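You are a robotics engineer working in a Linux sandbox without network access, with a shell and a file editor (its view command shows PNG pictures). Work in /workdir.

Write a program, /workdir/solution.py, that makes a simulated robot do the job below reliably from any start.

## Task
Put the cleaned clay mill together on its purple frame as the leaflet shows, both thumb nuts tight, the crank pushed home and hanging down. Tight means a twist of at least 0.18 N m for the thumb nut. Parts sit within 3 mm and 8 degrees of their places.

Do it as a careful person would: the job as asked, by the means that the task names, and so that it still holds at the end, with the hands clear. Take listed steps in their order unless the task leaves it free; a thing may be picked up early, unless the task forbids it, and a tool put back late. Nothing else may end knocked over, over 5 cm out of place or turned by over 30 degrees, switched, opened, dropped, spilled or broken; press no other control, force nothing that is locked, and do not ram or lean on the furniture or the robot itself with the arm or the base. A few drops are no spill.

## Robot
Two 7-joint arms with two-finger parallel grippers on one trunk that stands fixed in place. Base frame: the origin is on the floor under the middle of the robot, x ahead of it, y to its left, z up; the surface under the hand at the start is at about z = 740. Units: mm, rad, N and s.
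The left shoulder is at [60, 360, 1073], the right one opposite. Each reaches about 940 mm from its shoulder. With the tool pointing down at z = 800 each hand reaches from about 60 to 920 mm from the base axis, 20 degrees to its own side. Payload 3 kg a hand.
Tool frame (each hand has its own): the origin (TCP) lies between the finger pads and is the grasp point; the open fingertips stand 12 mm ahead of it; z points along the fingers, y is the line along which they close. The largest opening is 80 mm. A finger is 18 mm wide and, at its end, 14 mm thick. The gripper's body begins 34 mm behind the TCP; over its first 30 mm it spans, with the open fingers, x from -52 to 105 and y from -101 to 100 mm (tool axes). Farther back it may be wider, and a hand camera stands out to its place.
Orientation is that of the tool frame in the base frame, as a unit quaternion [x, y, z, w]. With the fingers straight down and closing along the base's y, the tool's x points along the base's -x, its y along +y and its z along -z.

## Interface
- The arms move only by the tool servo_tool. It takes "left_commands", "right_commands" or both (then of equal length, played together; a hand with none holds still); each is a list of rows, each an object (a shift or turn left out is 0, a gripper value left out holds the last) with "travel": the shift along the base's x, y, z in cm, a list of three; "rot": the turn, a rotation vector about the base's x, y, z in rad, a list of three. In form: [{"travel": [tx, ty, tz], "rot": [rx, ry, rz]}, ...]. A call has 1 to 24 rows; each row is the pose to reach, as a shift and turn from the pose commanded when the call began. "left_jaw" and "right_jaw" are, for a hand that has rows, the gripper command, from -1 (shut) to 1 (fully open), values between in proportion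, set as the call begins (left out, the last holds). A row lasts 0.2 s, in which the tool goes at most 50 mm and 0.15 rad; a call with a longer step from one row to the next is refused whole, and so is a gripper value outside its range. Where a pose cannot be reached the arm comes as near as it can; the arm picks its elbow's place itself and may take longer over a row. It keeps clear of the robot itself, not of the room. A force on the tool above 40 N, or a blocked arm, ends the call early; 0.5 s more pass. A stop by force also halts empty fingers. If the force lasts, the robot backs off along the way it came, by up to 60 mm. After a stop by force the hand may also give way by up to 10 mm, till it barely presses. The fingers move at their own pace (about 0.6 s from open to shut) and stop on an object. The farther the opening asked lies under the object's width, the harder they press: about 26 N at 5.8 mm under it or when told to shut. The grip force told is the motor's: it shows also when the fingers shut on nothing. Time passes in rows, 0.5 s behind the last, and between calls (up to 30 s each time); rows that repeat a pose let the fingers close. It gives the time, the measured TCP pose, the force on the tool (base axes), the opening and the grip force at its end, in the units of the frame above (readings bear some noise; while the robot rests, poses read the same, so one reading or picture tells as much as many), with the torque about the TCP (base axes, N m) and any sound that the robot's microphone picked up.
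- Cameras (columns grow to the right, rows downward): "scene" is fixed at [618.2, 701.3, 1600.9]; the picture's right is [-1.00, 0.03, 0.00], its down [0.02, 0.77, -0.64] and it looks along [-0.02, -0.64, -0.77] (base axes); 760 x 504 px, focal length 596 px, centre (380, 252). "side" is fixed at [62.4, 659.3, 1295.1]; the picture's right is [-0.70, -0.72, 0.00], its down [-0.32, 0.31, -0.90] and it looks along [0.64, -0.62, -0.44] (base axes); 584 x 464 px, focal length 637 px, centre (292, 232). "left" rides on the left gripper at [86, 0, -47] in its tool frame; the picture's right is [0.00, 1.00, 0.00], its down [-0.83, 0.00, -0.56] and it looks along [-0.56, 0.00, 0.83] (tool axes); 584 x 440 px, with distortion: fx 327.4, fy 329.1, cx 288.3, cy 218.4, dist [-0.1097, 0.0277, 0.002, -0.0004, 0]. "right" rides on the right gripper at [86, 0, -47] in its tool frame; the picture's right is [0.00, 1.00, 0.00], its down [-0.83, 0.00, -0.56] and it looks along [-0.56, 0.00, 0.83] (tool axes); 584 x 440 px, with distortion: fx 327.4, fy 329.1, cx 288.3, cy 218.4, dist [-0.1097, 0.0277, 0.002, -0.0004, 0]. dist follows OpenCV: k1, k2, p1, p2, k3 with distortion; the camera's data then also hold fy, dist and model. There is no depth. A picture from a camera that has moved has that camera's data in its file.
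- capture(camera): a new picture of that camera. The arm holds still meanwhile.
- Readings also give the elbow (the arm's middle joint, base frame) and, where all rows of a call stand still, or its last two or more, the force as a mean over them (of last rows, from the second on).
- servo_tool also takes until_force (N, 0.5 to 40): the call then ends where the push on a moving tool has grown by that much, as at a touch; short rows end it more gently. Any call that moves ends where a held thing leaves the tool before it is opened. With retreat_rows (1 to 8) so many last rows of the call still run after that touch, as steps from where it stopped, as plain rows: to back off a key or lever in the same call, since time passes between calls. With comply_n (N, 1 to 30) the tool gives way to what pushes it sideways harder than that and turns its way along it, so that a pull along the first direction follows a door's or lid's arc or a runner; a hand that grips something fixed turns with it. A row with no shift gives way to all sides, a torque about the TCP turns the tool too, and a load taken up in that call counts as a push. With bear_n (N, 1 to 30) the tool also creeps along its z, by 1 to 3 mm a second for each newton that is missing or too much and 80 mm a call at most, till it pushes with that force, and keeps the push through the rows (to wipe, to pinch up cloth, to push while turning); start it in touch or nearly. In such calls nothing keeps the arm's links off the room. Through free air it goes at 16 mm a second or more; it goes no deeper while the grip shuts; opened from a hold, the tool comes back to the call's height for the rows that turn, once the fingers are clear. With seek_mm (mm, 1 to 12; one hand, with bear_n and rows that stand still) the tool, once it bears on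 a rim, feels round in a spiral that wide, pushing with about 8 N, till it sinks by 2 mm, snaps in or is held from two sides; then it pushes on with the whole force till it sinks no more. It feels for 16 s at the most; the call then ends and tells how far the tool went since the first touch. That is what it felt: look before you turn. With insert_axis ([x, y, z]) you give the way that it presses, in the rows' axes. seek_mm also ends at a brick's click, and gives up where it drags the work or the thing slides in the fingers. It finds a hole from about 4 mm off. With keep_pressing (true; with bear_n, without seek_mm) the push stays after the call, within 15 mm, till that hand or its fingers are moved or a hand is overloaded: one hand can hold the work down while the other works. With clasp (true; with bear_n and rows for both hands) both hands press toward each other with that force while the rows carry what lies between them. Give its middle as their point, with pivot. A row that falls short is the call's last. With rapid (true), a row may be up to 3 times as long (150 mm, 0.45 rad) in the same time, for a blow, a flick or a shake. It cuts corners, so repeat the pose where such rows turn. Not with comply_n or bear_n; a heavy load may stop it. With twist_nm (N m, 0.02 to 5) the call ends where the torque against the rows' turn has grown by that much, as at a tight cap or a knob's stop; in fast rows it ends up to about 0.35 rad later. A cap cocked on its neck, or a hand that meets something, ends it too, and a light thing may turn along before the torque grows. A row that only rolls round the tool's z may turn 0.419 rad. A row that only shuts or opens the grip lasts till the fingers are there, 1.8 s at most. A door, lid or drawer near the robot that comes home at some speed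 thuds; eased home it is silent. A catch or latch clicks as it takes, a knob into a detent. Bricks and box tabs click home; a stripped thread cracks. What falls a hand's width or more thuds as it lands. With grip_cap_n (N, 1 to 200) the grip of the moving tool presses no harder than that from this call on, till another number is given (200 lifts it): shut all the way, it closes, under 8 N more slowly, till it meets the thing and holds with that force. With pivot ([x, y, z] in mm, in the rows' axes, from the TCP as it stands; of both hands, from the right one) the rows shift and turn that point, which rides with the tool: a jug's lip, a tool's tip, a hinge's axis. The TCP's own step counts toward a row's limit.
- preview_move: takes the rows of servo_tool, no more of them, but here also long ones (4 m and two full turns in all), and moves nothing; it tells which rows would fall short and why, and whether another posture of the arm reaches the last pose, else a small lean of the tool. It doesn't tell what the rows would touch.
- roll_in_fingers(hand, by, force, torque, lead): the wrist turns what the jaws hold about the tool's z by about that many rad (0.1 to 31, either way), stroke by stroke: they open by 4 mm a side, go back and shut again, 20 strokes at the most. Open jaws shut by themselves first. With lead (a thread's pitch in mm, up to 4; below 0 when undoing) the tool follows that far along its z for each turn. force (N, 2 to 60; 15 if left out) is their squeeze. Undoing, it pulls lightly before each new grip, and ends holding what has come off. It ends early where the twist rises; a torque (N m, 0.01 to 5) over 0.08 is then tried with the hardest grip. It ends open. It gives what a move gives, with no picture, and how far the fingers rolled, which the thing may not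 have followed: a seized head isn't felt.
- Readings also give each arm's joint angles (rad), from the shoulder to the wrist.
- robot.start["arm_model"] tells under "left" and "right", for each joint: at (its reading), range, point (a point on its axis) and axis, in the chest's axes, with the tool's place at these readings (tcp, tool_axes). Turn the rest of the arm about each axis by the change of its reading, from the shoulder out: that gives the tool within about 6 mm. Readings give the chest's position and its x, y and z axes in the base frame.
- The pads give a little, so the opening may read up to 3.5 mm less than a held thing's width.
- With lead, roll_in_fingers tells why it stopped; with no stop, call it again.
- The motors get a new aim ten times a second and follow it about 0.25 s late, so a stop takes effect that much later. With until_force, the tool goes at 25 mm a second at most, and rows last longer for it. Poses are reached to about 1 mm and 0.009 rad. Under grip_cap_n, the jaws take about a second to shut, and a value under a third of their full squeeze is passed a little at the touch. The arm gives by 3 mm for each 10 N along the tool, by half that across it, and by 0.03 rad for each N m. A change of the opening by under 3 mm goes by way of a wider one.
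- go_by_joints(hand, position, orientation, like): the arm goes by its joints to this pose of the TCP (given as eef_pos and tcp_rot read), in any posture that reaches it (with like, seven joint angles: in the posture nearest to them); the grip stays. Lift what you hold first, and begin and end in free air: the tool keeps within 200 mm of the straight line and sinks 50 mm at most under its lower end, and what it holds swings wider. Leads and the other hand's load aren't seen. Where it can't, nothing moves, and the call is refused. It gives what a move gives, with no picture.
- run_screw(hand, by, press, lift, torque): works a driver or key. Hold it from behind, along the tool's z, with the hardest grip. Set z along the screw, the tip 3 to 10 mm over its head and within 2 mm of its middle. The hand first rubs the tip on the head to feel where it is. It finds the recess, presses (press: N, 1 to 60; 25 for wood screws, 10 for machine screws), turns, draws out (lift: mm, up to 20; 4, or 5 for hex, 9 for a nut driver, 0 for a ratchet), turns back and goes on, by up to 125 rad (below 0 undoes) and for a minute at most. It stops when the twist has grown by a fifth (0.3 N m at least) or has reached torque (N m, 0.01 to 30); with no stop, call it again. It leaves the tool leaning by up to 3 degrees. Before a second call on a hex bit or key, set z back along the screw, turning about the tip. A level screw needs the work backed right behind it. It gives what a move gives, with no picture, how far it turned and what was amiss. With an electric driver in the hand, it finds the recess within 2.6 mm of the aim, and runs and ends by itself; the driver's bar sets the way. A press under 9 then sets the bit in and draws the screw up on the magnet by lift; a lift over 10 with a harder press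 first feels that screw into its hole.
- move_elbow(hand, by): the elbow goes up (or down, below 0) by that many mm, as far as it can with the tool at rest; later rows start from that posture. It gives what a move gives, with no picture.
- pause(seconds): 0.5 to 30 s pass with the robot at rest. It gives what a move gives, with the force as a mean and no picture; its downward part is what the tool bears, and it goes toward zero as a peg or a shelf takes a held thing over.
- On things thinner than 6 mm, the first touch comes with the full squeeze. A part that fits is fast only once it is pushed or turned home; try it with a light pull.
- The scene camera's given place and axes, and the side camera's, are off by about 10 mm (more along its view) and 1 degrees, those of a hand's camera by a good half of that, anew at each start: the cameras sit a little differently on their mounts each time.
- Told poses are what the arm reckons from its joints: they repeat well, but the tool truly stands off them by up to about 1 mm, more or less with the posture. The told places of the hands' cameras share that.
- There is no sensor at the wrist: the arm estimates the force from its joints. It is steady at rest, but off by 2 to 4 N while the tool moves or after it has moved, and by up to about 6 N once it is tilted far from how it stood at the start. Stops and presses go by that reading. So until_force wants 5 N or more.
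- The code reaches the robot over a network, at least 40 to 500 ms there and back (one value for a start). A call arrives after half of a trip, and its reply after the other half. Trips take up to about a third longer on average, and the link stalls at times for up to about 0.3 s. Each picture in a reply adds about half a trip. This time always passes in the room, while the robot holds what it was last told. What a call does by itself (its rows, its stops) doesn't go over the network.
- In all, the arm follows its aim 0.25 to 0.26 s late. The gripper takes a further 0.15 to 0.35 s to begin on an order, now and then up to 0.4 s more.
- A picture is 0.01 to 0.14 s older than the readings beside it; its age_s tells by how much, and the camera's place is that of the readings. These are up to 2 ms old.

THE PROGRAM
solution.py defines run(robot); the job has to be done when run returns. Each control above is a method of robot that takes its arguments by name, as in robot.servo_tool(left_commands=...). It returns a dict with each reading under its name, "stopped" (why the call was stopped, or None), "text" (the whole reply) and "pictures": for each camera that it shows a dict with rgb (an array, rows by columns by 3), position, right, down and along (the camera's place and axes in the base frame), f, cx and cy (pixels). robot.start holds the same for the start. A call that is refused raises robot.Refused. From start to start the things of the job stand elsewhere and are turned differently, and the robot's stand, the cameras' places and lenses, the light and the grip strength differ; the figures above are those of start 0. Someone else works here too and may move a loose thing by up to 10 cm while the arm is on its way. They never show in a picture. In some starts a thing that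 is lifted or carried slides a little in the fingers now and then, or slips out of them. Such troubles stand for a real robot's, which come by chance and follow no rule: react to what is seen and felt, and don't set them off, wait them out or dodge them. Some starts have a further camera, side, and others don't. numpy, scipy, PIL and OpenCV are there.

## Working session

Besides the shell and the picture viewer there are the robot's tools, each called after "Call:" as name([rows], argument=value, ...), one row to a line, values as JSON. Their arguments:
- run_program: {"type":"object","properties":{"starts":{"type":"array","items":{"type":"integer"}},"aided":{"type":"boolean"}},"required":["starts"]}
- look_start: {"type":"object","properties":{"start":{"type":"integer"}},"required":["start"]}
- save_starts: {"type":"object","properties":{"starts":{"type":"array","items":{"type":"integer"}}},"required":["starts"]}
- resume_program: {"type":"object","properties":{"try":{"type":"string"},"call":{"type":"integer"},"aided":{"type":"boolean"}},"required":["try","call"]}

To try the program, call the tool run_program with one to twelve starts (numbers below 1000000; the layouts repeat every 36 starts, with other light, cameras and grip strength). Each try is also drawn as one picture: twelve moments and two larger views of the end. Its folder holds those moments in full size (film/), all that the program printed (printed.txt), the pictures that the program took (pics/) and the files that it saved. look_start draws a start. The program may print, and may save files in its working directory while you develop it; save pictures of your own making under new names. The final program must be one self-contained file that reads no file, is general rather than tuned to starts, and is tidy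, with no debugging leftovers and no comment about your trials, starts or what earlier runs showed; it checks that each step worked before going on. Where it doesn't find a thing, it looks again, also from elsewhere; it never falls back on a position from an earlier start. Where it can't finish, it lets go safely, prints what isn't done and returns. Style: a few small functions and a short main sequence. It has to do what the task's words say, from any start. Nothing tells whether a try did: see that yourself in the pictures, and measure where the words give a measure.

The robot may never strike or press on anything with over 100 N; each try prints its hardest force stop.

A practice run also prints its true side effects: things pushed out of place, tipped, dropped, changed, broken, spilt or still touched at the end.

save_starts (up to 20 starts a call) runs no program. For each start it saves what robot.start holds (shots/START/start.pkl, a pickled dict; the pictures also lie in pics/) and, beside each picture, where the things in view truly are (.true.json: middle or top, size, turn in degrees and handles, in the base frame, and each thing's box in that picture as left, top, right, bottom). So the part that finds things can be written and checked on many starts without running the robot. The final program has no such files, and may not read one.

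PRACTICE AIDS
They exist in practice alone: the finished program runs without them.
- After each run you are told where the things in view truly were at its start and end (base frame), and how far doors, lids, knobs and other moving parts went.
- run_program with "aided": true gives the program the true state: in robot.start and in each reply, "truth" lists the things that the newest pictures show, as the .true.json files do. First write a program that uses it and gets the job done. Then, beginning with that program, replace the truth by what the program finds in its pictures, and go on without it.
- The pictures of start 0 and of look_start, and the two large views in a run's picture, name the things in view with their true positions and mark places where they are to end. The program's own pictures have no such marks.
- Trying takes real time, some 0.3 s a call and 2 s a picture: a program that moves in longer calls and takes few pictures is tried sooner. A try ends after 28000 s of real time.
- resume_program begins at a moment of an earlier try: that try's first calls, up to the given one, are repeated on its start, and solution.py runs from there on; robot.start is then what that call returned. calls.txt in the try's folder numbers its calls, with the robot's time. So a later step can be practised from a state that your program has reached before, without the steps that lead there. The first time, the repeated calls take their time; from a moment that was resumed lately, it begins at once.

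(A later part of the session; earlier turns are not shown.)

```bash
cd /workdir && cat src/e_*.py src/f_*.py
```

```text
# ---------------------------------------------------------------- what is where

# A lie is a way of resting; it is searched for by a colour cue at some heights, and has to score the least.
Lie = namedtuple("Lie", "pose cue heights yaws least")
Kind = namedtuple("Kind", "name shape colour count symmetries lies")
FLIPS = [np.eye(4), turn(X, 180), turn(Y, 180), turn(Z, 180)]
HALF_TURN, FULL_TURN = range(-90, 90, 3), range(0, 360, 6)
KINDS = (
    Kind("tray", TRAY, "yellow", 1, FLIPS, [Lie(shift(z=9), "yellow", (9,), HALF_TURN, 0.5)]),
    Kind("cover", COVER, "purple", 2, FLIPS,
         [Lie(shift(z=5), "purple", (6,), HALF_TURN, 0.5), Lie(shift(z=11) @ turn(X, 90), "purple", (16,), HALF_TURN, 0.5)]),
    Kind("roller", ROLLER, "grey", 2, [turn(Y, angle) @ end for angle in range(0, 360, 2) for end in FLIPS[::3]],
         [Lie(shift(z=height), "grey", (height + 4,), HALF_TURN, 0.55) for height in (22.3, 12.4)]),
    Kind("crank", CRANK, "grey", 1, FLIPS[:1],
         [Lie(shift(z=8.8) @ turn(Y, angle), "grey", (10,), FULL_TURN, 0.55) for angle in (90, -90)]),
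    Kind("scraper", SCRAPER, "grey", 2, FLIPS,
         [*(Lie(shift(z=height), "bright line", (height + 22.5,), range(-90, 90, 2), 0.45) for height in (30.5, 22.5)),
          *(Lie(shift(z=height) @ turn(Y, -90), "grey", (height + 2,), HALF_TURN, 0.55) for height in (2, 22))]),
    Kind("nut", NUT, "black", 2, [turn(Z, angle) for angle in range(0, 360, 2)],
         [*(Lie(shift(z=8) @ flip, "black", (10,), [0], 0.5) for flip in FLIPS[:2]),
          Lie(shift(z=13.3) @ turn(Y, -90), "black", (14,), range(0, 360, 20), 0.5)]))
# A seat's pose is in the frame's axes; the hand brings the part to within release mm of it.
Seat = namedtuple("Seat", "name pose release")
SEATS = [Seat("tray", shift(z=15), 0),
         Seat("roller", shift(13.5, 0, AXLE), 0.5), Seat("roller", shift(-13.5, 0, AXLE), 7),
         *(Seat("scraper", shift(x, 0, 82.6), 13) for x in (41.85, -41.85)),
         *(Seat("cover", shift(0, y, 110.6), 0) for y in (STUD_Y, -STUD_Y)),
         *(Seat("nut", shift(0, y, 123.6), 5.5) for y in (STUD_Y, -STUD_Y)),
         Seat("crank", shift(-13.5, -98.8, AXLE), 0)]
PARKED = {side: hand_pose((400, -470 * side, 1050), 40 * side) for side in (-1, 1)}
CLEARANCE = 15.0
FINE = [(reach, None) for reach in (8, 5, 3, 2)]
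COARSE = [(14, None), *FINE]
SNUG = (1, 1, 1, 0.7, 0.7, 0.7)


class Part:
    """pose is None while the part is in a hand or lost; seen is where it last was."""

    def __init__(self, kind, pose=None):
        self.kind, self.pose, self.seated = kind, pose, False
        self.seen = np.array([650, 0, TABLE])

    def lose(self, near, why="is lost"):
        self.pose, self.seen = None, near[:3, 3]
        return Trouble(f"the {self.kind.name} {why}")


class Workplace:
    """The two arms and all that is known of the things round them."""

    def __init__(self, robot):
        readings = dict(robot.start)
        self.arms = [Arm(robot, name, readings) for name in ("left", "right")]
        self.first_views = [View(arm, readings["pictures"][arm.name]) for arm in self.arms]
        self.parts = [Part(kind) for kind in KINDS for _ in range(kind.count)]
        self.frame = shift(z=TABLE)
        self.fixed = []
        self.clutter = np.zeros((0, 3))

    def other(self, arm):
        return self.arms[arm is self.arms[0]]

    @property
    def holder(self):
        return next((arm for arm in self.arms if arm.part), None)

    def loose(self, *names):
        return [part for part in self.parts if part.kind.name in names and not part.seated]

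    def open_seats(self, name):
        return [seat for seat in SEATS if seat.name == name][-len(self.loose(name)):]

    def things(self, but=None):
        """(shape, pose) of everything known other than the frame, what is in a hand, and one part."""
        return self.fixed + [(part.kind.shape, part.pose) for part in self.parts
                             if part is not but and part.pose is not None]

    def screens(self, but=None):
        return [(FRAME, self.frame)] + [(shape, pose) for shape, pose in self.things(but) if shape is not REST]

    def cloud(self, but=None):
        return np.vstack([self.clutter] + [apply(pose, shape.skin)
                                           for shape, pose in [(FRAME_BULK, self.frame), *self.things(but)]])

    def waypoints(self, arm, goal):
        """Poses that a way may lead through, each with the end (0 or 1) that it lies straight above or in front of."""
        ends, front = (arm.aim, goal), -150 * self.frame[:3, 0]
        steps = [rise * Z for rise in (0, 20, 45, 80, 130, 190)] + [front] * bool(arm.part)
        points = [(shift(*step) @ end, index) for step in steps for index, end in enumerate(ends)]
        abreast = apply(inverse(self.frame), goal[:3, 3])[1]
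        for x, y, level in itertools.product((-150, 0, 135), (-195, abreast, 195), ends) if arm.part else ():
            points.append((shift(*apply(self.frame, (x, y, level[2, 3] - TABLE)) - goal[:3, 3]) @ goal, None))
        return zip(*points)

    def route(self, arm, goal, opening, cloud):
        """The corners of the cheapest way that clears everything. A load is best kept low and over the open table."""
        poses, owners = self.waypoints(arm, goal)
        rooms, spots = arm.room(poses, opening, cloud, arm.loads)[0], np.array(poses)[:, :3, 3]
        ahead, things = np.linalg.norm(spots - spots[1], axis=1), cKDTree(cloud[:, :2])

        def effort(a, b):
            leg = along(spots[a], spots[b], 20)
            exposure = np.mean(((leg[:, 2] - TABLE) / 45) ** 2 + 12 * (things.query(leg[:, :2])[0] < 45))
            return (np.linalg.norm(spots[b] - spots[a]) + 10) * (1 + exposure * bool(arm.part)) + ahead[b] - ahead[a]

        def squeeze(a, b):
            needed = min(CLEARANCE, rooms[owners[a]] - 1.5) if owners[a] == owners[b] is not None else CLEARANCE
            leg = [poses[a], *arm.line(poses[a], poses[b], 90)]
            return 1e4 * np.maximum(needed - arm.room(leg, opening, cloud, arm.loads)[0], 0).sum()

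        heap, done = [(0, True, (0,))], {*np.flatnonzero(rooms[2:] < 0) + 2}
        while 1 not in done:
            cost, checked, way = heapq.heappop(heap)
            if way[-1] not in done and not checked:
                heapq.heappush(heap, (cost + squeeze(*way[-2:]), True, way))
            elif way[-1] not in done:
                done.add(way[-1])
                for onward in {*range(len(poses))} - done:
                    heapq.heappush(heap, (cost + effort(way[-1], onward), False, (*way, onward)))
        return [poses[index] for index in way[1:]], rooms[1] < CLEARANCE

    def travel(self, arm, goal, opening=None):
        """Takes a hand to a pose, the last stretch slowly if it is tight. The other arm, if empty, makes way first."""
        other, cloud = self.other(arm), self.cloud()
        if other.part:
            cloud = np.vstack([cloud, other.skin(other.tool), apply(other.tool @ other.held, other.part.kind.shape.skin)])
        elif goal is not PARKED[arm.inward]:
            self.park(other)
        if not arm.part:
            arm.raise_elbow()
        corners, tight = self.route(arm, goal, max(arm.opening, opening or 0), cloud)
        stopped = arm.move(*corners[:len(corners) - tight], speed=130 if arm.part else 200, opening=opening)
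        stopped = stopped or tight and arm.move(goal, speed=70, opening=opening)
        if stopped:
            raise Trouble(f"the {arm.name} arm was stopped on its way: {stopped}")

    def park(self, arm):
        if arm.distance(PARKED[arm.inward]) > 20:
            self.travel(arm, PARKED[arm.inward])

    def supported(self, shape, pose):
        """Whether a thing could lie like that: on the table or on a known thing, and neither in one nor in the clutter."""
        skin = apply(pose, shape.skin)
        gaps = [distance_to_boxes(apply(inverse(where), skin), other.bounds).min() for other, where in self.screens()]
        low = skin[:, 2].min() - TABLE
        return (min(low, *gaps[:2]) > -6 and min(low - 20, *gaps) < 6
                and np.mean(cKDTree(self.clutter).query(skin)[0] < 12) < 0.4)

    def find(self, part, views, anyhow=False):
        """Looks for a part in some views: in its lies and, if need be, in its seats and anyhow round where it last was."""
        kind, screens, found = part.kind, self.screens(part), []
        for lie in kind.lies if anyhow else kind.lies[:1]:
            for pose, score in search(views, kind.shape, lie.pose, lie.cue, lie.heights, lie.yaws, screens, 3):
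                if score > lie.least:
                    pose, support = refine(views, kind.shape, pose, (5, 5, 0.05, 0.01, 0.01, 4), FINE[1:], screens)
                    found.append((support + (0.08 if lie is kind.lies[0] else 0.05), pose))
        if anyhow:
            for pose in rummage(views, kind.shape, kind.colour, part.seen, screens):
                found.append(refine(views, kind.shape, pose, (5, 5, 5, 8, 8, 8), FINE, screens)[::-1])
            for seat in self.open_seats(kind.name):
                found.append(refine(views, kind.shape, self.frame @ seat.pose, SNUG, FINE[1:], screens)[::-1])
        rating, pose = max(((support * filled(views, kind.shape, pose, kind.colour, screens), pose)
                            for support, pose in found if self.supported(kind.shape, pose)),
                           key=lambda one: one[0], default=(0, None))
        if rating > 0.3:
            part.pose = max((pose @ same for same in kind.symmetries), key=lambda one: one[2, :3] ** 3 @ (1.1, 1, 1.2))
        return rating

    def confirm(self, part, view, spread=(3, 3, 0.05, 0.01, 0.01, 2)):
        """Corrects a loose part's pose by a close view, if that shows it, and makes sure that it is still there."""
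        shape, colour, screens = part.kind.shape, part.kind.colour, self.screens(part)
        if view.sees(apply(part.pose, shape.skin), screens).mean() > 0.15:
            part.pose, support = refine([view], shape, part.pose, spread, COARSE, screens)
            if support < 0.25 or support + filled([view], shape, part.pose, colour, screens, 1) < 0.8:
                raise part.lose(part.pose, "is no longer where it was")

    def look_at_mill(self, arm):
        """A view, corrected so that the frame is exactly where it shows."""
        view = arm.look()
        screens = self.things() + [(shape, one.tool @ pose) for one in self.arms for shape, pose in one.loads]
        fits = [refine([view], FRAME, arm.frame, (0.7, 0.7, 0.3, 0.03, 0.03, 0.3), stages, screens,
                       about=arm.frame @ shift(z=CHEEK_TOP)) for stages in (FINE[1:], [(22, None), *COARSE])]
        view.correction = self.frame @ inverse(max(fits, key=lambda one: one[1])[0])
        return view


def told_bias(views):
    """How far a camera's told place is from agreeing with the tool's: a little in base axes, the rest in its own."""
    slopes = np.vstack([np.c_[np.eye(3), view.told[:3, :3]] for view in views] + [np.diag([0.4, 0.4, 0.7, 0.2, 0.2, 0.04])])
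    return np.linalg.lstsq(slopes, np.concatenate([view.offset for view in views] + [np.zeros(6)]), rcond=None)[0]


def calibrate(arm, views, frame):
    """Finds how the hand camera sits on its mount and where this arm has the frame."""
    told = {view: view.tool @ CAMERA_IN_TOOL for view in views}
    stages = [(CHEEKS, reach, "purple") for reach in (30, 15, 6)]
    stages += [(FRAME, reach, None) for reach in (5, 4, 3, 2, 2, 1.5)]
    x, support = fit(views, lambda x, view: inverse(told[view] @ twist(x[:6])) @ frame @ twist(x[6:]),
                     [6, 6, 10, 0.015, 0.015, 0.015, 20, 20, 0.2, 0.0005, 0.0005, 0.1], stages)
    if support < 0.45:
        raise Trouble("the frame does not show clearly")
    arm.mount, arm.frame = twist(x[:6]), frame @ twist(x[6:])
    return x, support


def look_from(arm, poses):
    views = []
    for pose in poses:
        if arm.move(pose):
            raise Trouble(f"the {arm.name} arm was stopped while looking round")
        views.append(arm.look())
    return views


def overview(arm):
    """Two poses, high above everything, from which an arm sees its half of the table."""
    return [looking((x, -y * arm.inward, TABLE + 350), 0, 0, dip) for x, y, dip in ((400, 220, 80), (560, 240, 68))]


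def survey(place):
    """Finds the frame, calibrates the hand cameras on it, and finds the leaflet, the parts and the clutter."""
    views = list(place.first_views)
    for arm in place.arms:
        views += look_from(arm, [*overview(arm), PARKED[arm.inward]])
    (frame, _), = search(views, CHEEKS, np.eye(4), "purple", (15, 55, 95), range(-90, 90, 5))
    wide = list(views)
    for arm in place.arms:
        close = look_from(arm, [looking(apply(frame, 85 * Z), distance, yaw * arm.inward, dip)
                                for yaw, dip, distance in ((10, 55, 225), (90, 50, 245), (160, 80, 230))])
        arm.bias = told_bias([view for view in wide + close if view.arm is arm])
        calibrate(arm, close, frame)
        views += close + look_from(arm, [looking((760, -330 * arm.inward, TABLE + 330), 0, 90 * arm.inward, 88),
                                         PARKED[arm.inward]])
    place.frame = place.arms[1].frame
    (leaflet, _), = search(wide, LEAFLET, LEAFLET_LEAN, "not wood", (0,), range(-20, 21, 4), place.screens())
    leaflet, _ = refine(wide, LEAFLET, leaflet, (30, 30, 1, 0.01, 0.1, 6), [(20, "not wood"), *FINE], place.screens())
    place.fixed = [(LEAFLET_BULK, leaflet)]
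    for part in place.parts:
        place.find(part, views)
    drying = [part.pose for part in place.loose("roller", "scraper") if part.pose is not None]
    if drying:
        along_rest = drying[-1][:3, 1]
        yaw = np.degrees(np.arctan2(-along_rest[0], along_rest[1]))
        place.fixed.append((REST, shift(*np.mean(drying, axis=0)[:2, 3], TABLE) @ turn(Z, yaw)))
    place.clutter = clutter(views, [(FRAME_BULK, place.frame), *place.things()])


def look_round(place, point):
    """Views of a place on the table from several sides, taken high above it by the nearer arm."""
    arm, views = place.arms[int(point[1] < 0)], []
    for yaw in (-45, 15, 80, 145):
        stands = [looking((*point[:2], TABLE + 30), 300 / np.sin(np.radians(dip)), yaw * arm.inward, dip)
                  for dip in (58, 48, 70, 82)]
        room, spare = arm.room(stands, 80, place.cloud())
        for i in np.flatnonzero((room > 20) & (spare > 0.15))[:1]:
            place.travel(arm, stands[i], 80)
            views.append(arm.look())
    return views


def locate(place, part):
    """Looks for a lost part: round where it was last seen, then all over the table."""
    views = look_round(place, part.seen)
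    if len(views) > 1:
        place.find(part, views, anyhow=True)
    if part.pose is not None:
        return
    for arm, index in itertools.product(place.arms, (0, 1)):
        place.travel(arm, overview(arm)[index], 80)
        views.append(arm.look())
    place.find(part, views, anyhow=True)
    if part.pose is None:
        raise part.lose(place.frame, "is nowhere to be seen")


# ---------------------------------------------------------------- choosing grips

HOVER = 55.0
IMPOSSIBLE = 50.0


class Grip:
    """A tool pose on a part, with the pads at a point or slid ahead of it.

    Fingers that come down askew turn the part as they shut: pose is the grip before that, hold after.
    A leaning hand dips no deeper than an upright one, unless it has to hold a round part by its middle.
    """

    def __init__(self, point, width, yaw, numbers, limits, axes=np.eye(4), centred=False, plumb=False, extra=0):
        self.remake = lambda change: Grip(point, width, yaw, np.clip(numbers + change, *limits), limits,
                                          axes, centred, plumb, extra)
        pitch, roll, slide, skew = numbers
        sin, cos = (wave(np.radians(np.abs([pitch, roll, skew]))) for wave in (np.sin, np.cos))
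        self.width, self.opening = width, (width + 11 + 10 * sin[2]) / cos[2]
        lift = 0 if centred else 9 * sin[0] + (self.opening / 2 + 14.5) * sin[1] - 8.4 * (1 - cos[0] * cos[1])
        self.pose, self.hold = (axes @ shift(*point) @ turn(Z, heading) @ hand_pose((slide, 0, lift), 0, pitch, lean)
                                @ shift(z=-PAD) for heading, lean in ((yaw + skew, roll), (yaw, roll * centred)))
        self.back = Z if plumb else -self.pose[:3, 2]
        self.cost = np.abs(numbers) @ (1 / 40, 1 / 30, 1 / 60, 1 / 9) + extra

    def off(self, distance):
        """The tool's pose so far back on its way in."""
        return shift(*distance * self.back) @ self.pose


def grips(point, width, yaws, pitches=(0,), rolls=(0,), slides=(0,), skews=(0,), **manner):
    table = np.array(list(itertools.product(pitches, rolls, slides, skews)))
    return [Grip(point, width, yaw, row, (table.min(0), table.max(0)), **manner) for yaw in yaws for row in table]


# fitting: grips to put a part in with. fetching: grips that only move it. laid: how to set it down for a fitting grip.
# turns: its ways of sitting, with their costs. It goes in against the way out, starting entry mm off its seat.
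# tipped: how to set it down, if it was found on its side, so that it settles the right way up.
Method = namedtuple("Method", "fitting fetching laid turns out entry tipped", defaults=[[]])
ALONG, ACROSS, ANY_WAY = (90, -90), (0, 180), range(0, 360, 30)
LEANS = (0, 7, -7, 15, -15, -25, -35, -48)
EITHER_END = [(turn(Z, yaw), 0) for yaw in ACROSS]
X_UP, X_DOWN, Y_UP, Z_DOWN = turn(Y, 90), turn(Y, -90), turn(X, -90), turn(Y, 180)
CRANK_SIDES = ((-1, X_DOWN), (1, X_UP))
METHODS = {
    "tray": Method(
        [grip for plumb in (False, True) for grip in grips((0, 0, 8), 58, ALONG, (-26,), (0,), (-16,), plumb=plumb)],
        grips((0, 0, 3), 58, ALONG, LEANS, slides=(0, -55, 55))
        + grips((0, 0, 8), 58, ALONG, (-22, -28), (0,), (-8, -22), plumb=True)
        + [grip for end in (-71, 71) for grip in grips((0, end, 2), 2.5, ACROSS, LEANS, (0, -15, 15), (0, -13, 13))],
        [shift(z=9)], EITHER_END, Z, 40),
    "roller": Method(
        grips((0, 0, 0), 25, ALONG, rolls=(0, -5, 5, -10, 10, -15, 15), slides=(-4,), centred=True),
        grips((0, 0, 0), 25, ALONG, (0, -15), (0, -15, 15, -35, 35), (0, -15, 15, -30, 30), centred=True),
        [shift(z=12.4) @ turn(Y, roll) for roll in (0, -15, 15, -35, 35)],
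        [(turn(Y, roll) @ end, abs(roll) / 80) for roll in range(-65, 66, 5) for end, _ in EITHER_END], Z, 24),
    "scraper": Method(
        grips((0, 0, 14), 4, ALONG, (0, -15, -30), slides=(0, -15, 15)),
        grips((0, 0, 7.4), 45, ALONG, (0, -15, -30), slides=(-72, -45, -20, 20, 45, 72), axes=X_UP)
        + grips((0, 0, 17), 4, ALONG, (0, -20, 20), slides=(-60, -45, 45, 60)),
        [shift(z=22.5)], EITHER_END, Z, 48),
    "cover": Method(
        grips((0, 0, 5.2), 22, ACROSS, LEANS[:7], slides=(0, -20, 20)),
        grips((0, 0, 5.2), 22, ACROSS, LEANS, (0, -4, 4), (0, -25, 25, -46, 46))
        + [grip for x in (-30, 0, 30)
           for grip in grips((x, 0, 5.2), 22, ACROSS, (0, -18, 18, -32), skews=(-40, -28, -15, 15, 28, 40))]
        + grips((0, 0, 6), 10, ACROSS, LEANS, slides=(0, -40, 40), axes=Y_UP),
        [shift(z=5)], EITHER_END, Z, 22, [shift(z=16.5) @ turn(X, 90 + lean) for lean in (-32, 32)]),
    "nut": Method(
        grips((0, 0, 3), 27, ANY_WAY),
        grips((0, 0, 2.5), 27, range(0, 360, 15), LEANS, (0, -8, 8))
        + [grip for leans, extra in ((LEANS[-1:], 0), (LEANS[:-1], 12))
           for grip in grips((0, 0, 2.5), 27, ANY_WAY, leans, axes=Z_DOWN, extra=extra)
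           + grips((-2.5, 0, 0), 27, ACROSS, leans, axes=X_UP, centred=True, extra=extra)],
        [shift(z=8)], [(turn(Z, yaw), 0) for yaw in ANY_WAY], Z, 13, [shift(z=10.5) @ turn(Y, -17)]),
    "crank": Method(
        [grip for side, axes in CRANK_SIDES for grip in grips((60 * side, -41, 1.5), 17, (90,), (20,), axes=axes)],
        [grip for side, axes in CRANK_SIDES for grip in grips((60 * side, -34, 1.5), 17, ALONG, LEANS, axes=axes)
         + grips((30 * side, -9.5, 3), 6.5, ACROSS, LEANS, axes=axes)],
        [shift(z=8.8) @ inverse(axes) for _, axes in CRANK_SIDES], [(axes, 0) for _, axes in CRANK_SIDES], -Y, 27)}


def strain(arm, moves, openings, cloud):
    """How tight a fit each move, given as a few tool poses, is for the arm."""
    moves, openings = np.asarray(moves), np.broadcast_to(openings, len(moves))
    total = 1e4 * (moves[:, 0, 2, 2] > 0.3)
    for tools in moves.swapaxes(0, 1):
        left = np.flatnonzero(total < IMPOSSIBLE + 20)
        if len(left):
            room, spare = arm.room(tools[left], openings[left], cloud)
            tight = 3 * np.exp(-room / 4) + 3 * np.exp(-spare / 0.2) + IMPOSSIBLE * ((room < 0.2) | (spare < 0.01))
            total[left] = np.maximum(total[left], tight)
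    return total + arm.unrest * RANDOM.random(len(total))


def cost_to_pick(arm, options, pose, cloud):
    moves = [[pose @ grip.off(back) for back in (0, 20, HOVER)] + [shift(z=30) @ pose @ grip.pose] for grip in options]
    return strain(arm, moves, [grip.opening for grip in options], cloud) + [grip.cost for grip in options]


def cheapest(options, costs_of, vary):
    """The cheapest option and its cost; where all are dear, small changes of the best ones are tried too."""
    options, costs = list(options), costs_of(options)
    for scale in (3, 3, 2, 2, 1, 1, 0.5):
        if 2.5 < costs.min() < 2000:
            options += [vary(options[i], scale) for i in np.repeat(costs.argsort()[:10], 6)]
            costs = np.r_[costs, costs_of(options[len(costs):])]
    return options[costs.argmin()], costs.min()


def best_grip(arm, options, pose, cloud):
    return cheapest(options, lambda some: cost_to_pick(arm, some, pose, cloud),
                    lambda grip, scale: grip.remake(scale * RANDOM.normal(0, (2, 1, 4, 3))))


def best_turn(arm, hold, opening, seat, cloud):
    """The easiest of the ways in which a part, held like that, may sit in its seat, and its cost."""
    method = METHODS[seat.name]
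    moves = [[arm.frame @ shift(*off * method.out) @ seat.pose @ turned @ hold for off in (seat.release, method.entry)]
             for turned, _ in method.turns]
    costs = strain(arm, moves, opening, cloud) + [cost for _, cost in method.turns]
    return seat.pose @ method.turns[costs.argmin()][0], costs.min()


def plan_fitting(place, parts, seat):
    """The part, arm and grip that fill a seat most easily, or None if no part can go straight in."""
    method, plans = METHODS[seat.name], []
    for part, arm in itertools.product(parts, place.arms):
        costs, cloud = cost_to_pick(arm, method.fitting, part.pose, place.cloud()), place.cloud(part)
        carry = np.linalg.norm((place.frame @ seat.pose - part.pose)[:3, 3]) / 400
        order = [(costs[i] + carry, method.fitting[i]) for i in costs.argsort() if costs[i] < IMPOSSIBLE]
        totals = ((cost + best_turn(arm, grip.hold, grip.width + 4, seat, cloud)[1], part, arm, grip)
                  for cost, grip in order)
        plans += itertools.islice((plan for plan in totals if plan[0] < IMPOSSIBLE), 4)
    return min(plans, key=lambda plan: plan[0])[1:] if plans else None


def plan_fetching(place, parts):
    """The part, arm and grip with which one of the parts is most easily picked up at all, or None."""
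    method = METHODS[parts[0].kind.name]
    *plan, cost = min(((part, arm, *best_grip(arm, method.fetching + method.fitting, part.pose, place.cloud()))
                       for part, arm in itertools.product(parts, place.arms)), key=lambda plan: plan[3])
    return plan if cost < IMPOSSIBLE else None


def best_touch(arm, ridge, way, cloud):
    """The tool pose and opening with which a fingertip on a part's ridge best draws it along a way, and their cost."""
    low, high = np.array([(0, -200, -45, -30, 0), (1, 200, 45, 30, 80)])

    def tool(share, yaw, pitch, roll, opening):
        return (hand_pose(ridge[0] + share * (ridge[1] - ridge[0]), yaw, pitch, roll)
                @ shift(-9 * np.sign(pitch), (opening / 2 + 14) * np.sign(roll), -12))

    def costs_of(options):
        tools = np.array([tool(*numbers) for numbers in options])
        moves = np.stack([tools, tools @ shift(z=-HOVER), *(shift(*way * step / 3) @ tools for step in (3, 2, 1))], 1)
        stubbing = ramp(tools[:, :3, 2] @ unit(way), 0.1, 0.5)
        return strain(arm, moves, np.array(options)[:, 4], cloud) + 15 * stubbing + np.abs(options) @ (0, 0, 0.02, 0.03, 0.03)

    numbers, cost = cheapest(RANDOM.uniform(low, high, (1200, 5)), costs_of,
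                             lambda one, scale: np.clip(one + scale * RANDOM.normal(0, (0.04, 3, 2, 2, 6)), low, high))
    return tool(*numbers), numbers[4], cost


def ways_out(place, part):
    """The straight ways along which a part can slide, those first that end where it is easiest to pick up."""
    skin, cloud = apply(part.pose, part.kind.shape.skin), place.cloud(part)
    others, options = cKDTree(cloud), METHODS[part.kind.name].fetching[::4]
    least, ways = min(others.query(skin)[0].min() - 1, 6), []
    for step in circle(0, Z, 10, 24)[0]:
        count = next((n for n in range(13) if others.query(skin + (n + 1) * step)[0].min() < least), 13)
        ways += [count * step] * (count > 2)
    return sorted(ways, key=lambda way: min(cost_to_pick(arm, options, shift(*0.85 * way) @ part.pose, cloud).min()
                                            for arm in place.arms))


def plan_dragging(place, part):
    """The arm, its tool pose and opening, and the way with which a fingertip draws a part out of a tight spot."""
    skin, cloud = apply(part.pose, part.kind.shape.skin), place.cloud(part) + 3 * Z
    top = skin[skin[:, 2] > skin[:, 2].max() - 1]
    lengthwise = np.linalg.svd(top - top.mean(0))[2][0]
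    lengthwise *= max(np.ptp(top @ lengthwise) / 2 - 12, 0)
    ridge = top.mean(0) - lengthwise, top.mean(0) + lengthwise
    for way, share in itertools.product(ways_out(place, part)[:5], (1, 0.5, 0.25)):
        *plan, cost = min(((arm, *best_touch(arm, ridge, share * way, cloud)) for arm in place.arms), key=lambda one: one[3])
        if cost < IMPOSSIBLE:
            return (*plan, share * way)
    raise part.lose(part.pose, "lies where no hand can get at it")
```

```bash
cd /workdir && cat src/g_*.py src/h_*.py
```

```text
# ---------------------------------------------------------------- taking and putting

# How far a part may be expected to sit off its grip without having slid: mm and degrees, in the tool's axes.
GIVE = {"roller": (1, 0.6, 0.4, 0.3, 0.2, 0.5), "scraper": (1, 0.6, 2, 0.5, 2, 0.5), "crank": (1, 0.6, 1, 1, 0.5, 0.7)}


def close_on(arm, part, grip):
    """Goes in from the hovering pose and shuts the fingers on a part."""
    goal = part.pose @ grip.pose
    arm.move(part.pose @ grip.off(HOVER - 10))
    if arm.feel(goal) < 2.5:
        if lowest(fingers(grip.opening), goal) < TABLE + 1.3:
            arm.follow(arm.line(arm.aim, shift(z=-3) @ goal, 8), until_force=8)
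            arm.follow([shift(z=0.7) @ arm.tool])
        arm.set_jaws(0)
    if arm.empty or abs(arm.opening - grip.width) > 5:
        arm.set_jaws(grip.opening)
        arm.move(part.pose @ grip.off(HOVER), speed=80)
        raise part.lose(part.pose, "was not between the fingers")
    arm.part, arm.grip, arm.held, arm.misses, part.pose = part, grip, inverse(grip.hold), 0, None


def take(place, part, arm, grip):
    """Picks a part up, after a last look at it."""
    place.travel(arm, part.pose @ grip.off(HOVER), grip.opening)
    place.confirm(part, arm.look())
    close_on(arm, part, grip)
    arm.move(shift(z=30) @ arm.aim, speed=40)
    see_load(place, arm, [arm.look()])


def drag(place, part):
    """Slides a part towards the open, under a fingertip."""
    arm, touch, opening, way = plan_dragging(place, part)
    place.travel(arm, touch @ shift(z=-HOVER), opening)
    arm.feel(shift(z=-2) @ touch, speed=15)
    pressing = shift(z=arm.tool[2, 3] - touch[2, 3] - 2.5) @ touch
    arm.follow([pressing, *arm.line(pressing, shift(*way) @ pressing, 25)], until_force=16)
    arm.move(arm.aim @ shift(z=-HOVER), speed=60)
    part.lose(shift(*way / 2) @ part.pose)


def see_load(place, arm, views):
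    """Finds how the held part sits in the fingers, where it may have sunk or turned. The first view is the arm's own.

    A guess has to fit clearly better than the plain grip, and counts for less the fewer of its edges would show.
    """
    kind, tool, screens = arm.part.kind, views[0].tool, place.screens()
    if arm.empty:
        raise Trouble(f"the {kind.name} slipped out of the fingers")
    pads = tool @ shift(z=PAD)
    guesses = [(tool @ inverse(arm.grip.hold), GIVE.get(kind.name, (1, 0.6, 2, 0.3, 0.3, 0.5)))]
    guesses += [(shift(z=-sunk) @ pivoted(tool @ arm.held, turn(Y, angle), pads), (2, 0.6, 4, 0.4, 5.4, 0.4))
                for sunk in (0, 6) for angle in (0, -8, 8, -20, 20)]
    poses, supports = zip(*(refine(views, kind.shape, *guess, COARSE, screens, pads) for guess in guesses))
    edges = np.array([sum(view.edges_in_sight(kind.shape, pose, screens) for view in views) for pose in poses]) + 1
    ratings = (np.square(supports) - 0.17 * np.sign(range(len(poses)))) * np.minimum(edges / edges[0], 1)
    arm.held = inverse(tool) @ poses[ratings.argmax()]


def let_go(arm, pose, play=7):
    """Opens the hand on a part that now has that pose, and draws back."""
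    arm.set_jaws(max(arm.opening, arm.grip.width + play))
    arm.part.pose, arm.part = pose, None
    clear = arm.aim @ shift(z=-8)
    arm.move(clear, shift(z=45) @ clear, speed=60)


def free_spots(place, arm, lies):
    """Poses on the open table, in the lies and in reach of both hands, for the part that an arm holds; the easiest first."""
    if not lies:
        return []
    cloud = place.cloud()
    needed = np.where(cloud[:, 2] > TABLE + 30, 130, np.linalg.norm(arm.part.kind.shape.skin, axis=1).max() + 30)
    spots = np.array(list(itertools.product(range(410, 640, 20), range(-240, 241, 20))))
    space = np.array([(np.linalg.norm(cloud[:, :2] - spot, axis=1) - needed).min() for spot in spots])
    spots = spots[np.argsort(np.linalg.norm(spots - (540, -80 * arm.inward), axis=1) / 10 - np.minimum(space, 10))[:3]]
    poses = [shift(*spot, TABLE) @ turn(Z, yaw) @ lie for spot in spots for yaw in ANY_WAY for lie in lies]
    tools = [pose @ inverse(arm.held) for pose in poses]
    costs = strain(arm, [[tool] for tool in tools], arm.grip.opening, cloud)
    costs += [abs(arm.heading(tool)[0] - 50 * arm.inward) / 200 for tool in tools]
    return [poses[i] for i in costs.argsort() if costs[i] < IMPOSSIBLE]


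def lowered(arm, tool):
    """How the held part lies when a hand that is turned like that has brought it down to the table."""
    tool = shift(*-(tool @ arm.held)[:3, 3]) @ tool
    bottom = min(lowest(arm.part.kind.shape.bounds, tool @ arm.held), lowest(fingers(arm.grip.opening), tool))
    return shift(z=2 - bottom) @ tool @ arm.held


def put_aside(place, arm):
    """Sets the held part down on the open table: ready for fitting if that can be, else as the hand has it."""
    part, kind, method = arm.part, arm.part.kind, METHODS[arm.part.kind.name]
    for lies in (method.laid, method.tipped, [lowered(arm, arm.aim)], [lowered(arm, DOWN)]):
        spots = free_spots(place, arm, lies)
        if spots:
            break
    else:
        raise Trouble(f"there is no room to set the {kind.name} down")
    ready, seat = spots[:36] if lies is method.laid else [], place.open_seats(kind.name)[0]
    spot = next((spot for spot in ready if plan_fitting(place, [Part(kind, spot)], seat)), spots[0])
    place.travel(arm, shift(z=30) @ spot @ inverse(arm.held))
    arm.feel(spot @ inverse(arm.held), speed=18)
    let_go(arm, spot, 10)
    if not ready:
        part.lose(spot)


def plan_handover(place, giver):
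    """A pose low over the table for the held part and a fitting grip for the other hand there, or None."""
    taker, hand, cloud = place.other(giver), cKDTree(giver.skin(inverse(giver.held))), place.cloud() + 25 * Z
    apart = {grip: min(hand.query(taker.skin(grip.pose, grip.opening))[0].min(), 40)
             for grip in METHODS[giver.part.kind.name].fitting}
    turns = np.array([twist([0, 0, 0, *rot]) for rot in Rotation.random(4000, random_state=0).as_rotvec()])
    for grip in sorted((grip for grip in apart if apart[grip] > 3), key=lambda grip: 12 * grip.cost - apart[grip]):
        holds = ((giver, inverse(giver.held), giver.opening), (taker, grip.pose, grip.opening))
        askew = -sum((turns @ hold)[:, :3, 2] @ (0.3, arm.inward, -0.8) for arm, hold, _ in holds)
        poses, costs = zip(*((shift(x, y, TABLE + z) @ turns[i], askew[i] + (z - x) / 100) for i in askew.argsort()[:60]
                             for x in (470, 520) for y in (-50, 50) for z in (110, 170, 240)))
        strains = sum(strain(arm, [[pose @ hold, pose @ hold @ shift(z=-2 * HOVER)] for pose in poses], opening, cloud)
                      for arm, hold, opening in holds)
        if strains.min() < IMPOSSIBLE:
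            return poses[np.argmin(strains + costs)], grip
    return None


def hand_over(place, giver, meeting, grip):
    """Passes the held part to the other hand, which takes it from another side."""
    taker, part = place.other(giver), giver.part
    place.travel(giver, meeting @ inverse(giver.held))
    see_load(place, giver, [giver.look()])
    stopped = giver.move(meeting @ inverse(giver.held), speed=60)
    place.travel(taker, meeting @ grip.off(2 * HOVER), grip.opening)
    if stopped or taker.feel(meeting @ grip.off(HOVER)) > 3 or giver.empty:
        raise Trouble(f"the hands could not meet to pass the {part.kind.name}")
    part.pose = giver.tool @ giver.held
    place.confirm(part, taker.look(), (3, 3, 3, 2, 2, 2))
    close_on(taker, part, grip)
    giver.set_jaws(giver.grip.opening)
    giver.part = None
    giver.move(giver.aim @ shift(z=-30), shift(y=-120 * giver.inward) @ giver.aim @ shift(z=-50), speed=100)
    see_load(place, taker, [taker.look()])


def get_hold(place, seat):
    """Gets a loose part into a hand in such a way that it can go into a seat. Returns the arm and how it will sit."""
    method = METHODS[seat.name]
    for _ in range(8):
        arm = place.holder
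        if arm is None:
            parts = found(place, seat.name)
            plan = plan_fitting(place, parts, seat) or plan_fetching(place, parts)
            if plan:
                take(place, *plan)
            else:
                drag(place, parts[0])
            continue
        sitting, cost = best_turn(arm, inverse(arm.held), arm.grip.width + 2, seat, place.cloud())
        if arm.grip in method.fitting and cost < IMPOSSIBLE + 5 and arm.misses < 3:
            return arm, sitting
        awkward = seat.name != "tray" and not free_spots(place, arm, method.laid + method.tipped)
        handover = awkward and plan_handover(place, arm)
        if handover:
            hand_over(place, arm, *handover)
        else:
            put_aside(place, arm)
    raise Trouble(f"the {seat.name} could not be taken in a fitting way")


def found(place, *names):
    """The parts of some kinds that lie about, after looking for those that are lost."""
    parts = [part for part in place.loose(*names) if all(part is not arm.part for arm in place.arms)]
    for part in parts:
        if part.pose is None:
            locate(place, part)
    return parts


# ---------------------------------------------------------------- the steps of the leaflet

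TIGHT, THREAD = 0.18, 1.0


def line_up(place, arm, target):
    """Brings the held part to a pose in the frame's axes, judging both by the same pictures.

    A hand sees its own scraper only edge on, so the other hand watches that from the front.
    """
    place.travel(arm, arm.frame @ shift(*14 * METHODS[arm.part.kind.name].out) @ target @ inverse(arm.held))
    watchers = [arm]
    if arm.part.kind.name == "scraper":
        watchers.append(place.other(arm))
        watchers[1].move(looking(apply(place.frame, (target[0, 3], 0, 112)), 350, 15 * watchers[1].inward, 20), opening=80)
    for _ in range(4):
        views = [place.look_at_mill(watcher) for watcher in watchers]
        see_load(place, arm, views)
        goal = arm.tool @ inverse(views[0].tool) @ place.frame @ target @ inverse(arm.held)
        settled = arm.part.kind.shape.apart(goal @ arm.held, arm.aim @ arm.held) < 0.8
        arm.follow(arm.line(arm.aim, goal, 30))
        if settled:
            break
    return watchers


def insert(place, arm, sitting, seat):
    """Eases the held part into its seat. It circles a little at the mouth, so that no end stays caught on a rim."""
    kind, method = arm.part.kind, METHODS[seat.name]
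    watchers = line_up(place, arm, shift(*method.entry * method.out) @ sitting)
    if best_turn(arm, inverse(arm.held), arm.grip.width + 2, seat, place.cloud())[1] > IMPOSSIBLE + 5:
        raise Trouble(f"the {kind.name} has slid too far in the fingers")
    entry, held, out = arm.aim, arm.held, arm.frame[:3, :3] @ method.out
    sway = np.tile(circle(0, out, 1.1, 7)[0], (3, 1)) * np.minimum(np.arange(20, -1, -1) / 3, 1)[:, None]
    caught = arm.follow([shift(*side - depth * out) @ entry for side, depth in zip(sway, np.linspace(1.5, 7.5, 21))],
                        until_force=14)
    slotted = kind.name in ("roller", "scraper")
    if slotted:
        see_load(place, arm, [place.look_at_mill(watcher) for watcher in watchers])
        caught = caught or kind.shape.apart(held, arm.held) > 3.5
    if caught or arm.feel(shift(*(seat.release - method.entry) * out) @ entry, 8, 15) > (5 if slotted else 2.5):
        arm.move(entry, speed=30)
        arm.misses += 1
        raise Trouble(f"the {kind.name} did not go in")


def wrench(arm, nut):
    """Turns the nut on in small steps with a hard grip, till its lobes begin to pry the fingers apart.

    Returns the twist at the end, as the drop of the reading when the fingers open: that is free of the reading's drift.
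    """
    arm.set_jaws(0, grip_cap_n=32)
    if not 24 < arm.opening < 30:
        arm.set_jaws(38, grip_cap_n=200)
        raise nut.lose(arm.tool, "has left its stud")
    narrowest, twists = arm.opening, [arm.torque] * 3
    while len(twists) < 38 and arm.opening < narrowest + 0.35 and np.mean(twists[-3:]) < twists[0] + 3 * TIGHT:
        arm.servo([arm.aim @ turn(Z, 1.6)] * 2)
        narrowest = min(narrowest, arm.opening)
        twists.append(arm.torque)
    arm.set_jaws(38, grip_cap_n=200)
    return np.mean(twists[-3:]) - arm.torque


def screw_down(place, arm, nut, seat):
    """Starts the nut on its thread, runs it down and makes it well past tight."""
    grip, height = METHODS["nut"].fitting[0], seat.release + 0.7 if arm.part else 0
    down = arm.frame @ best_turn(arm, grip.pose, grip.opening, seat, place.cloud())[0] @ grip.pose
    if arm.part:
        down = shift(*(down - arm.aim)[:3, 3]) @ hand_pose(arm.aim[:3, 3], arm.heading(arm.aim)[0])
        nut.pose, arm.part = place.frame @ seat.pose, None
    else:
        place.travel(arm, shift(z=30) @ down, grip.opening)
        arm.feel(down)
    margins = itertools.chain((1.6, 1.5, 1.4), itertools.repeat(1.25))
    for stint in range(10):
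        stopped = arm.roll(by=31 if stint and height else 3, force=15, torque=1.3 * TIGHT, lead=THREAD)
        height = max(height - THREAD * abs(arm.readings["fingers rolled"]) / (2 * np.pi), 0)
        arm.move(shift(z=height) @ down, speed=30)
        if stopped or not height:
            arm.move(arm.aim @ turn(Z, -10 - 17 * stint % 45))
            if wrench(arm, nut) > next(margins) * TIGHT:
                return arm.move(shift(z=50) @ arm.aim, speed=60)
    raise Trouble("the thumb nut does not get tight")


def hang_crank(place, arm, seat):
    """Swings the crank down in loose fingers, lets it hang, and pushes its hub home with the fingertips."""
    axle = arm.frame[:3, 1]
    push = arm.frame @ hand_pose(apply(seat.pose, -15.7 * Y), 90, 30) @ shift(9, 0, -12)
    if arm.part:
        spoke = -60 * (arm.tool @ arm.held)[:3, 2]
        swing = [turn(np.sign(np.cross(spoke, axle)[2]) * axle, angle) for angle in range(4, 61, 4)]
        arm.set_jaws(0, grip_cap_n=5)
        arm.follow([shift(*apply(swung, spoke) - spoke) @ arm.aim for swung in swing], until_force=12)
        arm.set_jaws(80, grip_cap_n=200)
        arm.part.pose, arm.part = place.frame @ seat.pose, None
        arm.move(shift(*-35 * axle) @ arm.aim, speed=40)
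    else:
        place.travel(arm, shift(*-40 * axle) @ push)
    arm.move(shift(*-40 * axle) @ push, shift(*-22 * axle) @ push, speed=80, opening=0)
    arm.feel(shift(*3.5 * axle) @ push, 12, 12)
    arm.move(shift(*-25 * axle) @ push, speed=40)


def sits(kind, pose, due, tolerance=2.5):
    """Whether a part's middle is within the tolerance of where it is due, and the part is turned as it should be."""
    middle = (kind.shape.bounds[:, 0].min(0) + kind.shape.bounds[:, 1].max(0)) / 2
    angle = min(np.linalg.norm(gap(pose @ same, due)[1]) for same in kind.symmetries)
    return np.linalg.norm(apply(pose, middle) - apply(due, middle)) < tolerance and angle < np.radians(6)


def check_seat(place, arm, part, seat):
    """Looks at the mill, from more sides while in doubt, to see that a part sits in its seat."""
    kind, due, screens = part.kind, place.frame @ seat, place.screens(part)
    middle = apply(place.frame, (0, seat[1, 3], max(seat[2, 3], 60)))
    for looker, yaw in itertools.product((arm, place.other(arm)), (10, 60)):
        stand = looking(middle, 230, yaw * looker.inward, 55)
        if looker.postures([stand])[1][0] > 0.15:
            place.travel(looker, stand, 80)
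            views = [place.look_at_mill(looker)]
            pose, support = refine(views, kind.shape, due, SNUG, FINE[1:], screens)
            support *= filled(views, kind.shape, pose, kind.colour, screens, 1)
            if support > (0.62 if kind.name == "scraper" else 0.3) and sits(kind, pose, due):
                part.pose, part.seated = due, True
                return
    raise part.lose(due, "does not sit in its place")


def fill(place, seat):
    """Puts a part into its seat, unless one is in already, makes it fast and checks it."""
    due, slack = place.frame @ seat.pose, {"tray": 0, "nut": 7, "crank": 18}.get(seat.name, 2.5)
    part = next((part for part in found(place, seat.name) if sits(part.kind, part.pose, due, slack)), None)
    arm = place.arms[int(seat.pose[1, 3] <= 0)]
    if part is None:
        arm, sitting = get_hold(place, seat)
        part = arm.part
        insert(place, arm, sitting, seat)
    if seat.name == "nut":
        screw_down(place, arm, part, seat)
    elif seat.name == "crank":
        hang_crank(place, arm, seat)
    elif arm.part:
        let_go(arm, due)
    check_seat(place, arm, part, seat.pose)


def fetch_early(place):
    """Moves the parts that a filled mill would keep the hands from to the open table."""
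    mill = [apply(place.frame @ seat.pose, part.kind.shape.skin) for seat in SEATS for part in place.loose(seat.name)[:1]]
    if place.holder:
        put_aside(place, place.holder)
    for part in found(place, "cover", "nut"):
        method, cloud = METHODS[part.kind.name], np.vstack([place.cloud(), *mill])
        hemmed_in = all(cost_to_pick(arm, options, part.pose, cloud).min() > 4
                        for options in (method.fitting, method.fetching) for arm in place.arms)
        plan = hemmed_in and plan_fetching(place, [part])
        if plan:
            take(place, *plan)
            put_aside(place, place.holder)


def regroup(place):
    """After a mishap: notes what has slipped out, and lifts the empty hands clear of whatever may lie about."""
    for arm in place.arms:
        if arm.part and (arm.empty or arm.opening > arm.grip.width + 6):
            arm.part.lose(arm.tool)
            arm.part = None
        rise = 20 if arm.part else max(TABLE + 240 - arm.aim[2, 3], 0)
        if rise and arm.move(shift(z=rise) @ arm.aim) == "out of reach":
            with suppress(Trouble):
                arm.unwind(hand_pose((480, -300 * arm.inward, TABLE + 300), 40 * arm.inward))


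def persist(step, place, *details):
    """Runs a step, and runs it again after a mishap, more and more differently."""
    for mishaps in range(12):
        for arm in place.arms:
            arm.unrest = np.clip(mishaps - 1, 0, 4)
        try:
            return step(place, *details)
        except Trouble as trouble:
            print(f"{trouble}; trying again")
            regroup(place)
    raise Trouble("too many mishaps in one step")


def withdraw(place):
    """Sets down whatever is still held and takes both hands away."""
    for arm in sorted(place.arms, key=lambda arm: arm.part is None):
        if arm.part:
            put_aside(place, arm)
        place.park(arm)


def run(robot):
    place = Workplace(robot)
    try:
        persist(survey, place)
        for index, seat in enumerate(SEATS):
            if index < 2:
                persist(fetch_early, place)
            persist(fill, place, seat)
    except Trouble as trouble:
        print(f"giving up: {trouble}. Not in place: {', '.join(p.kind.name for p in place.parts if not p.seated)}")
    with suppress(Trouble):
        persist(withdraw, place)
```

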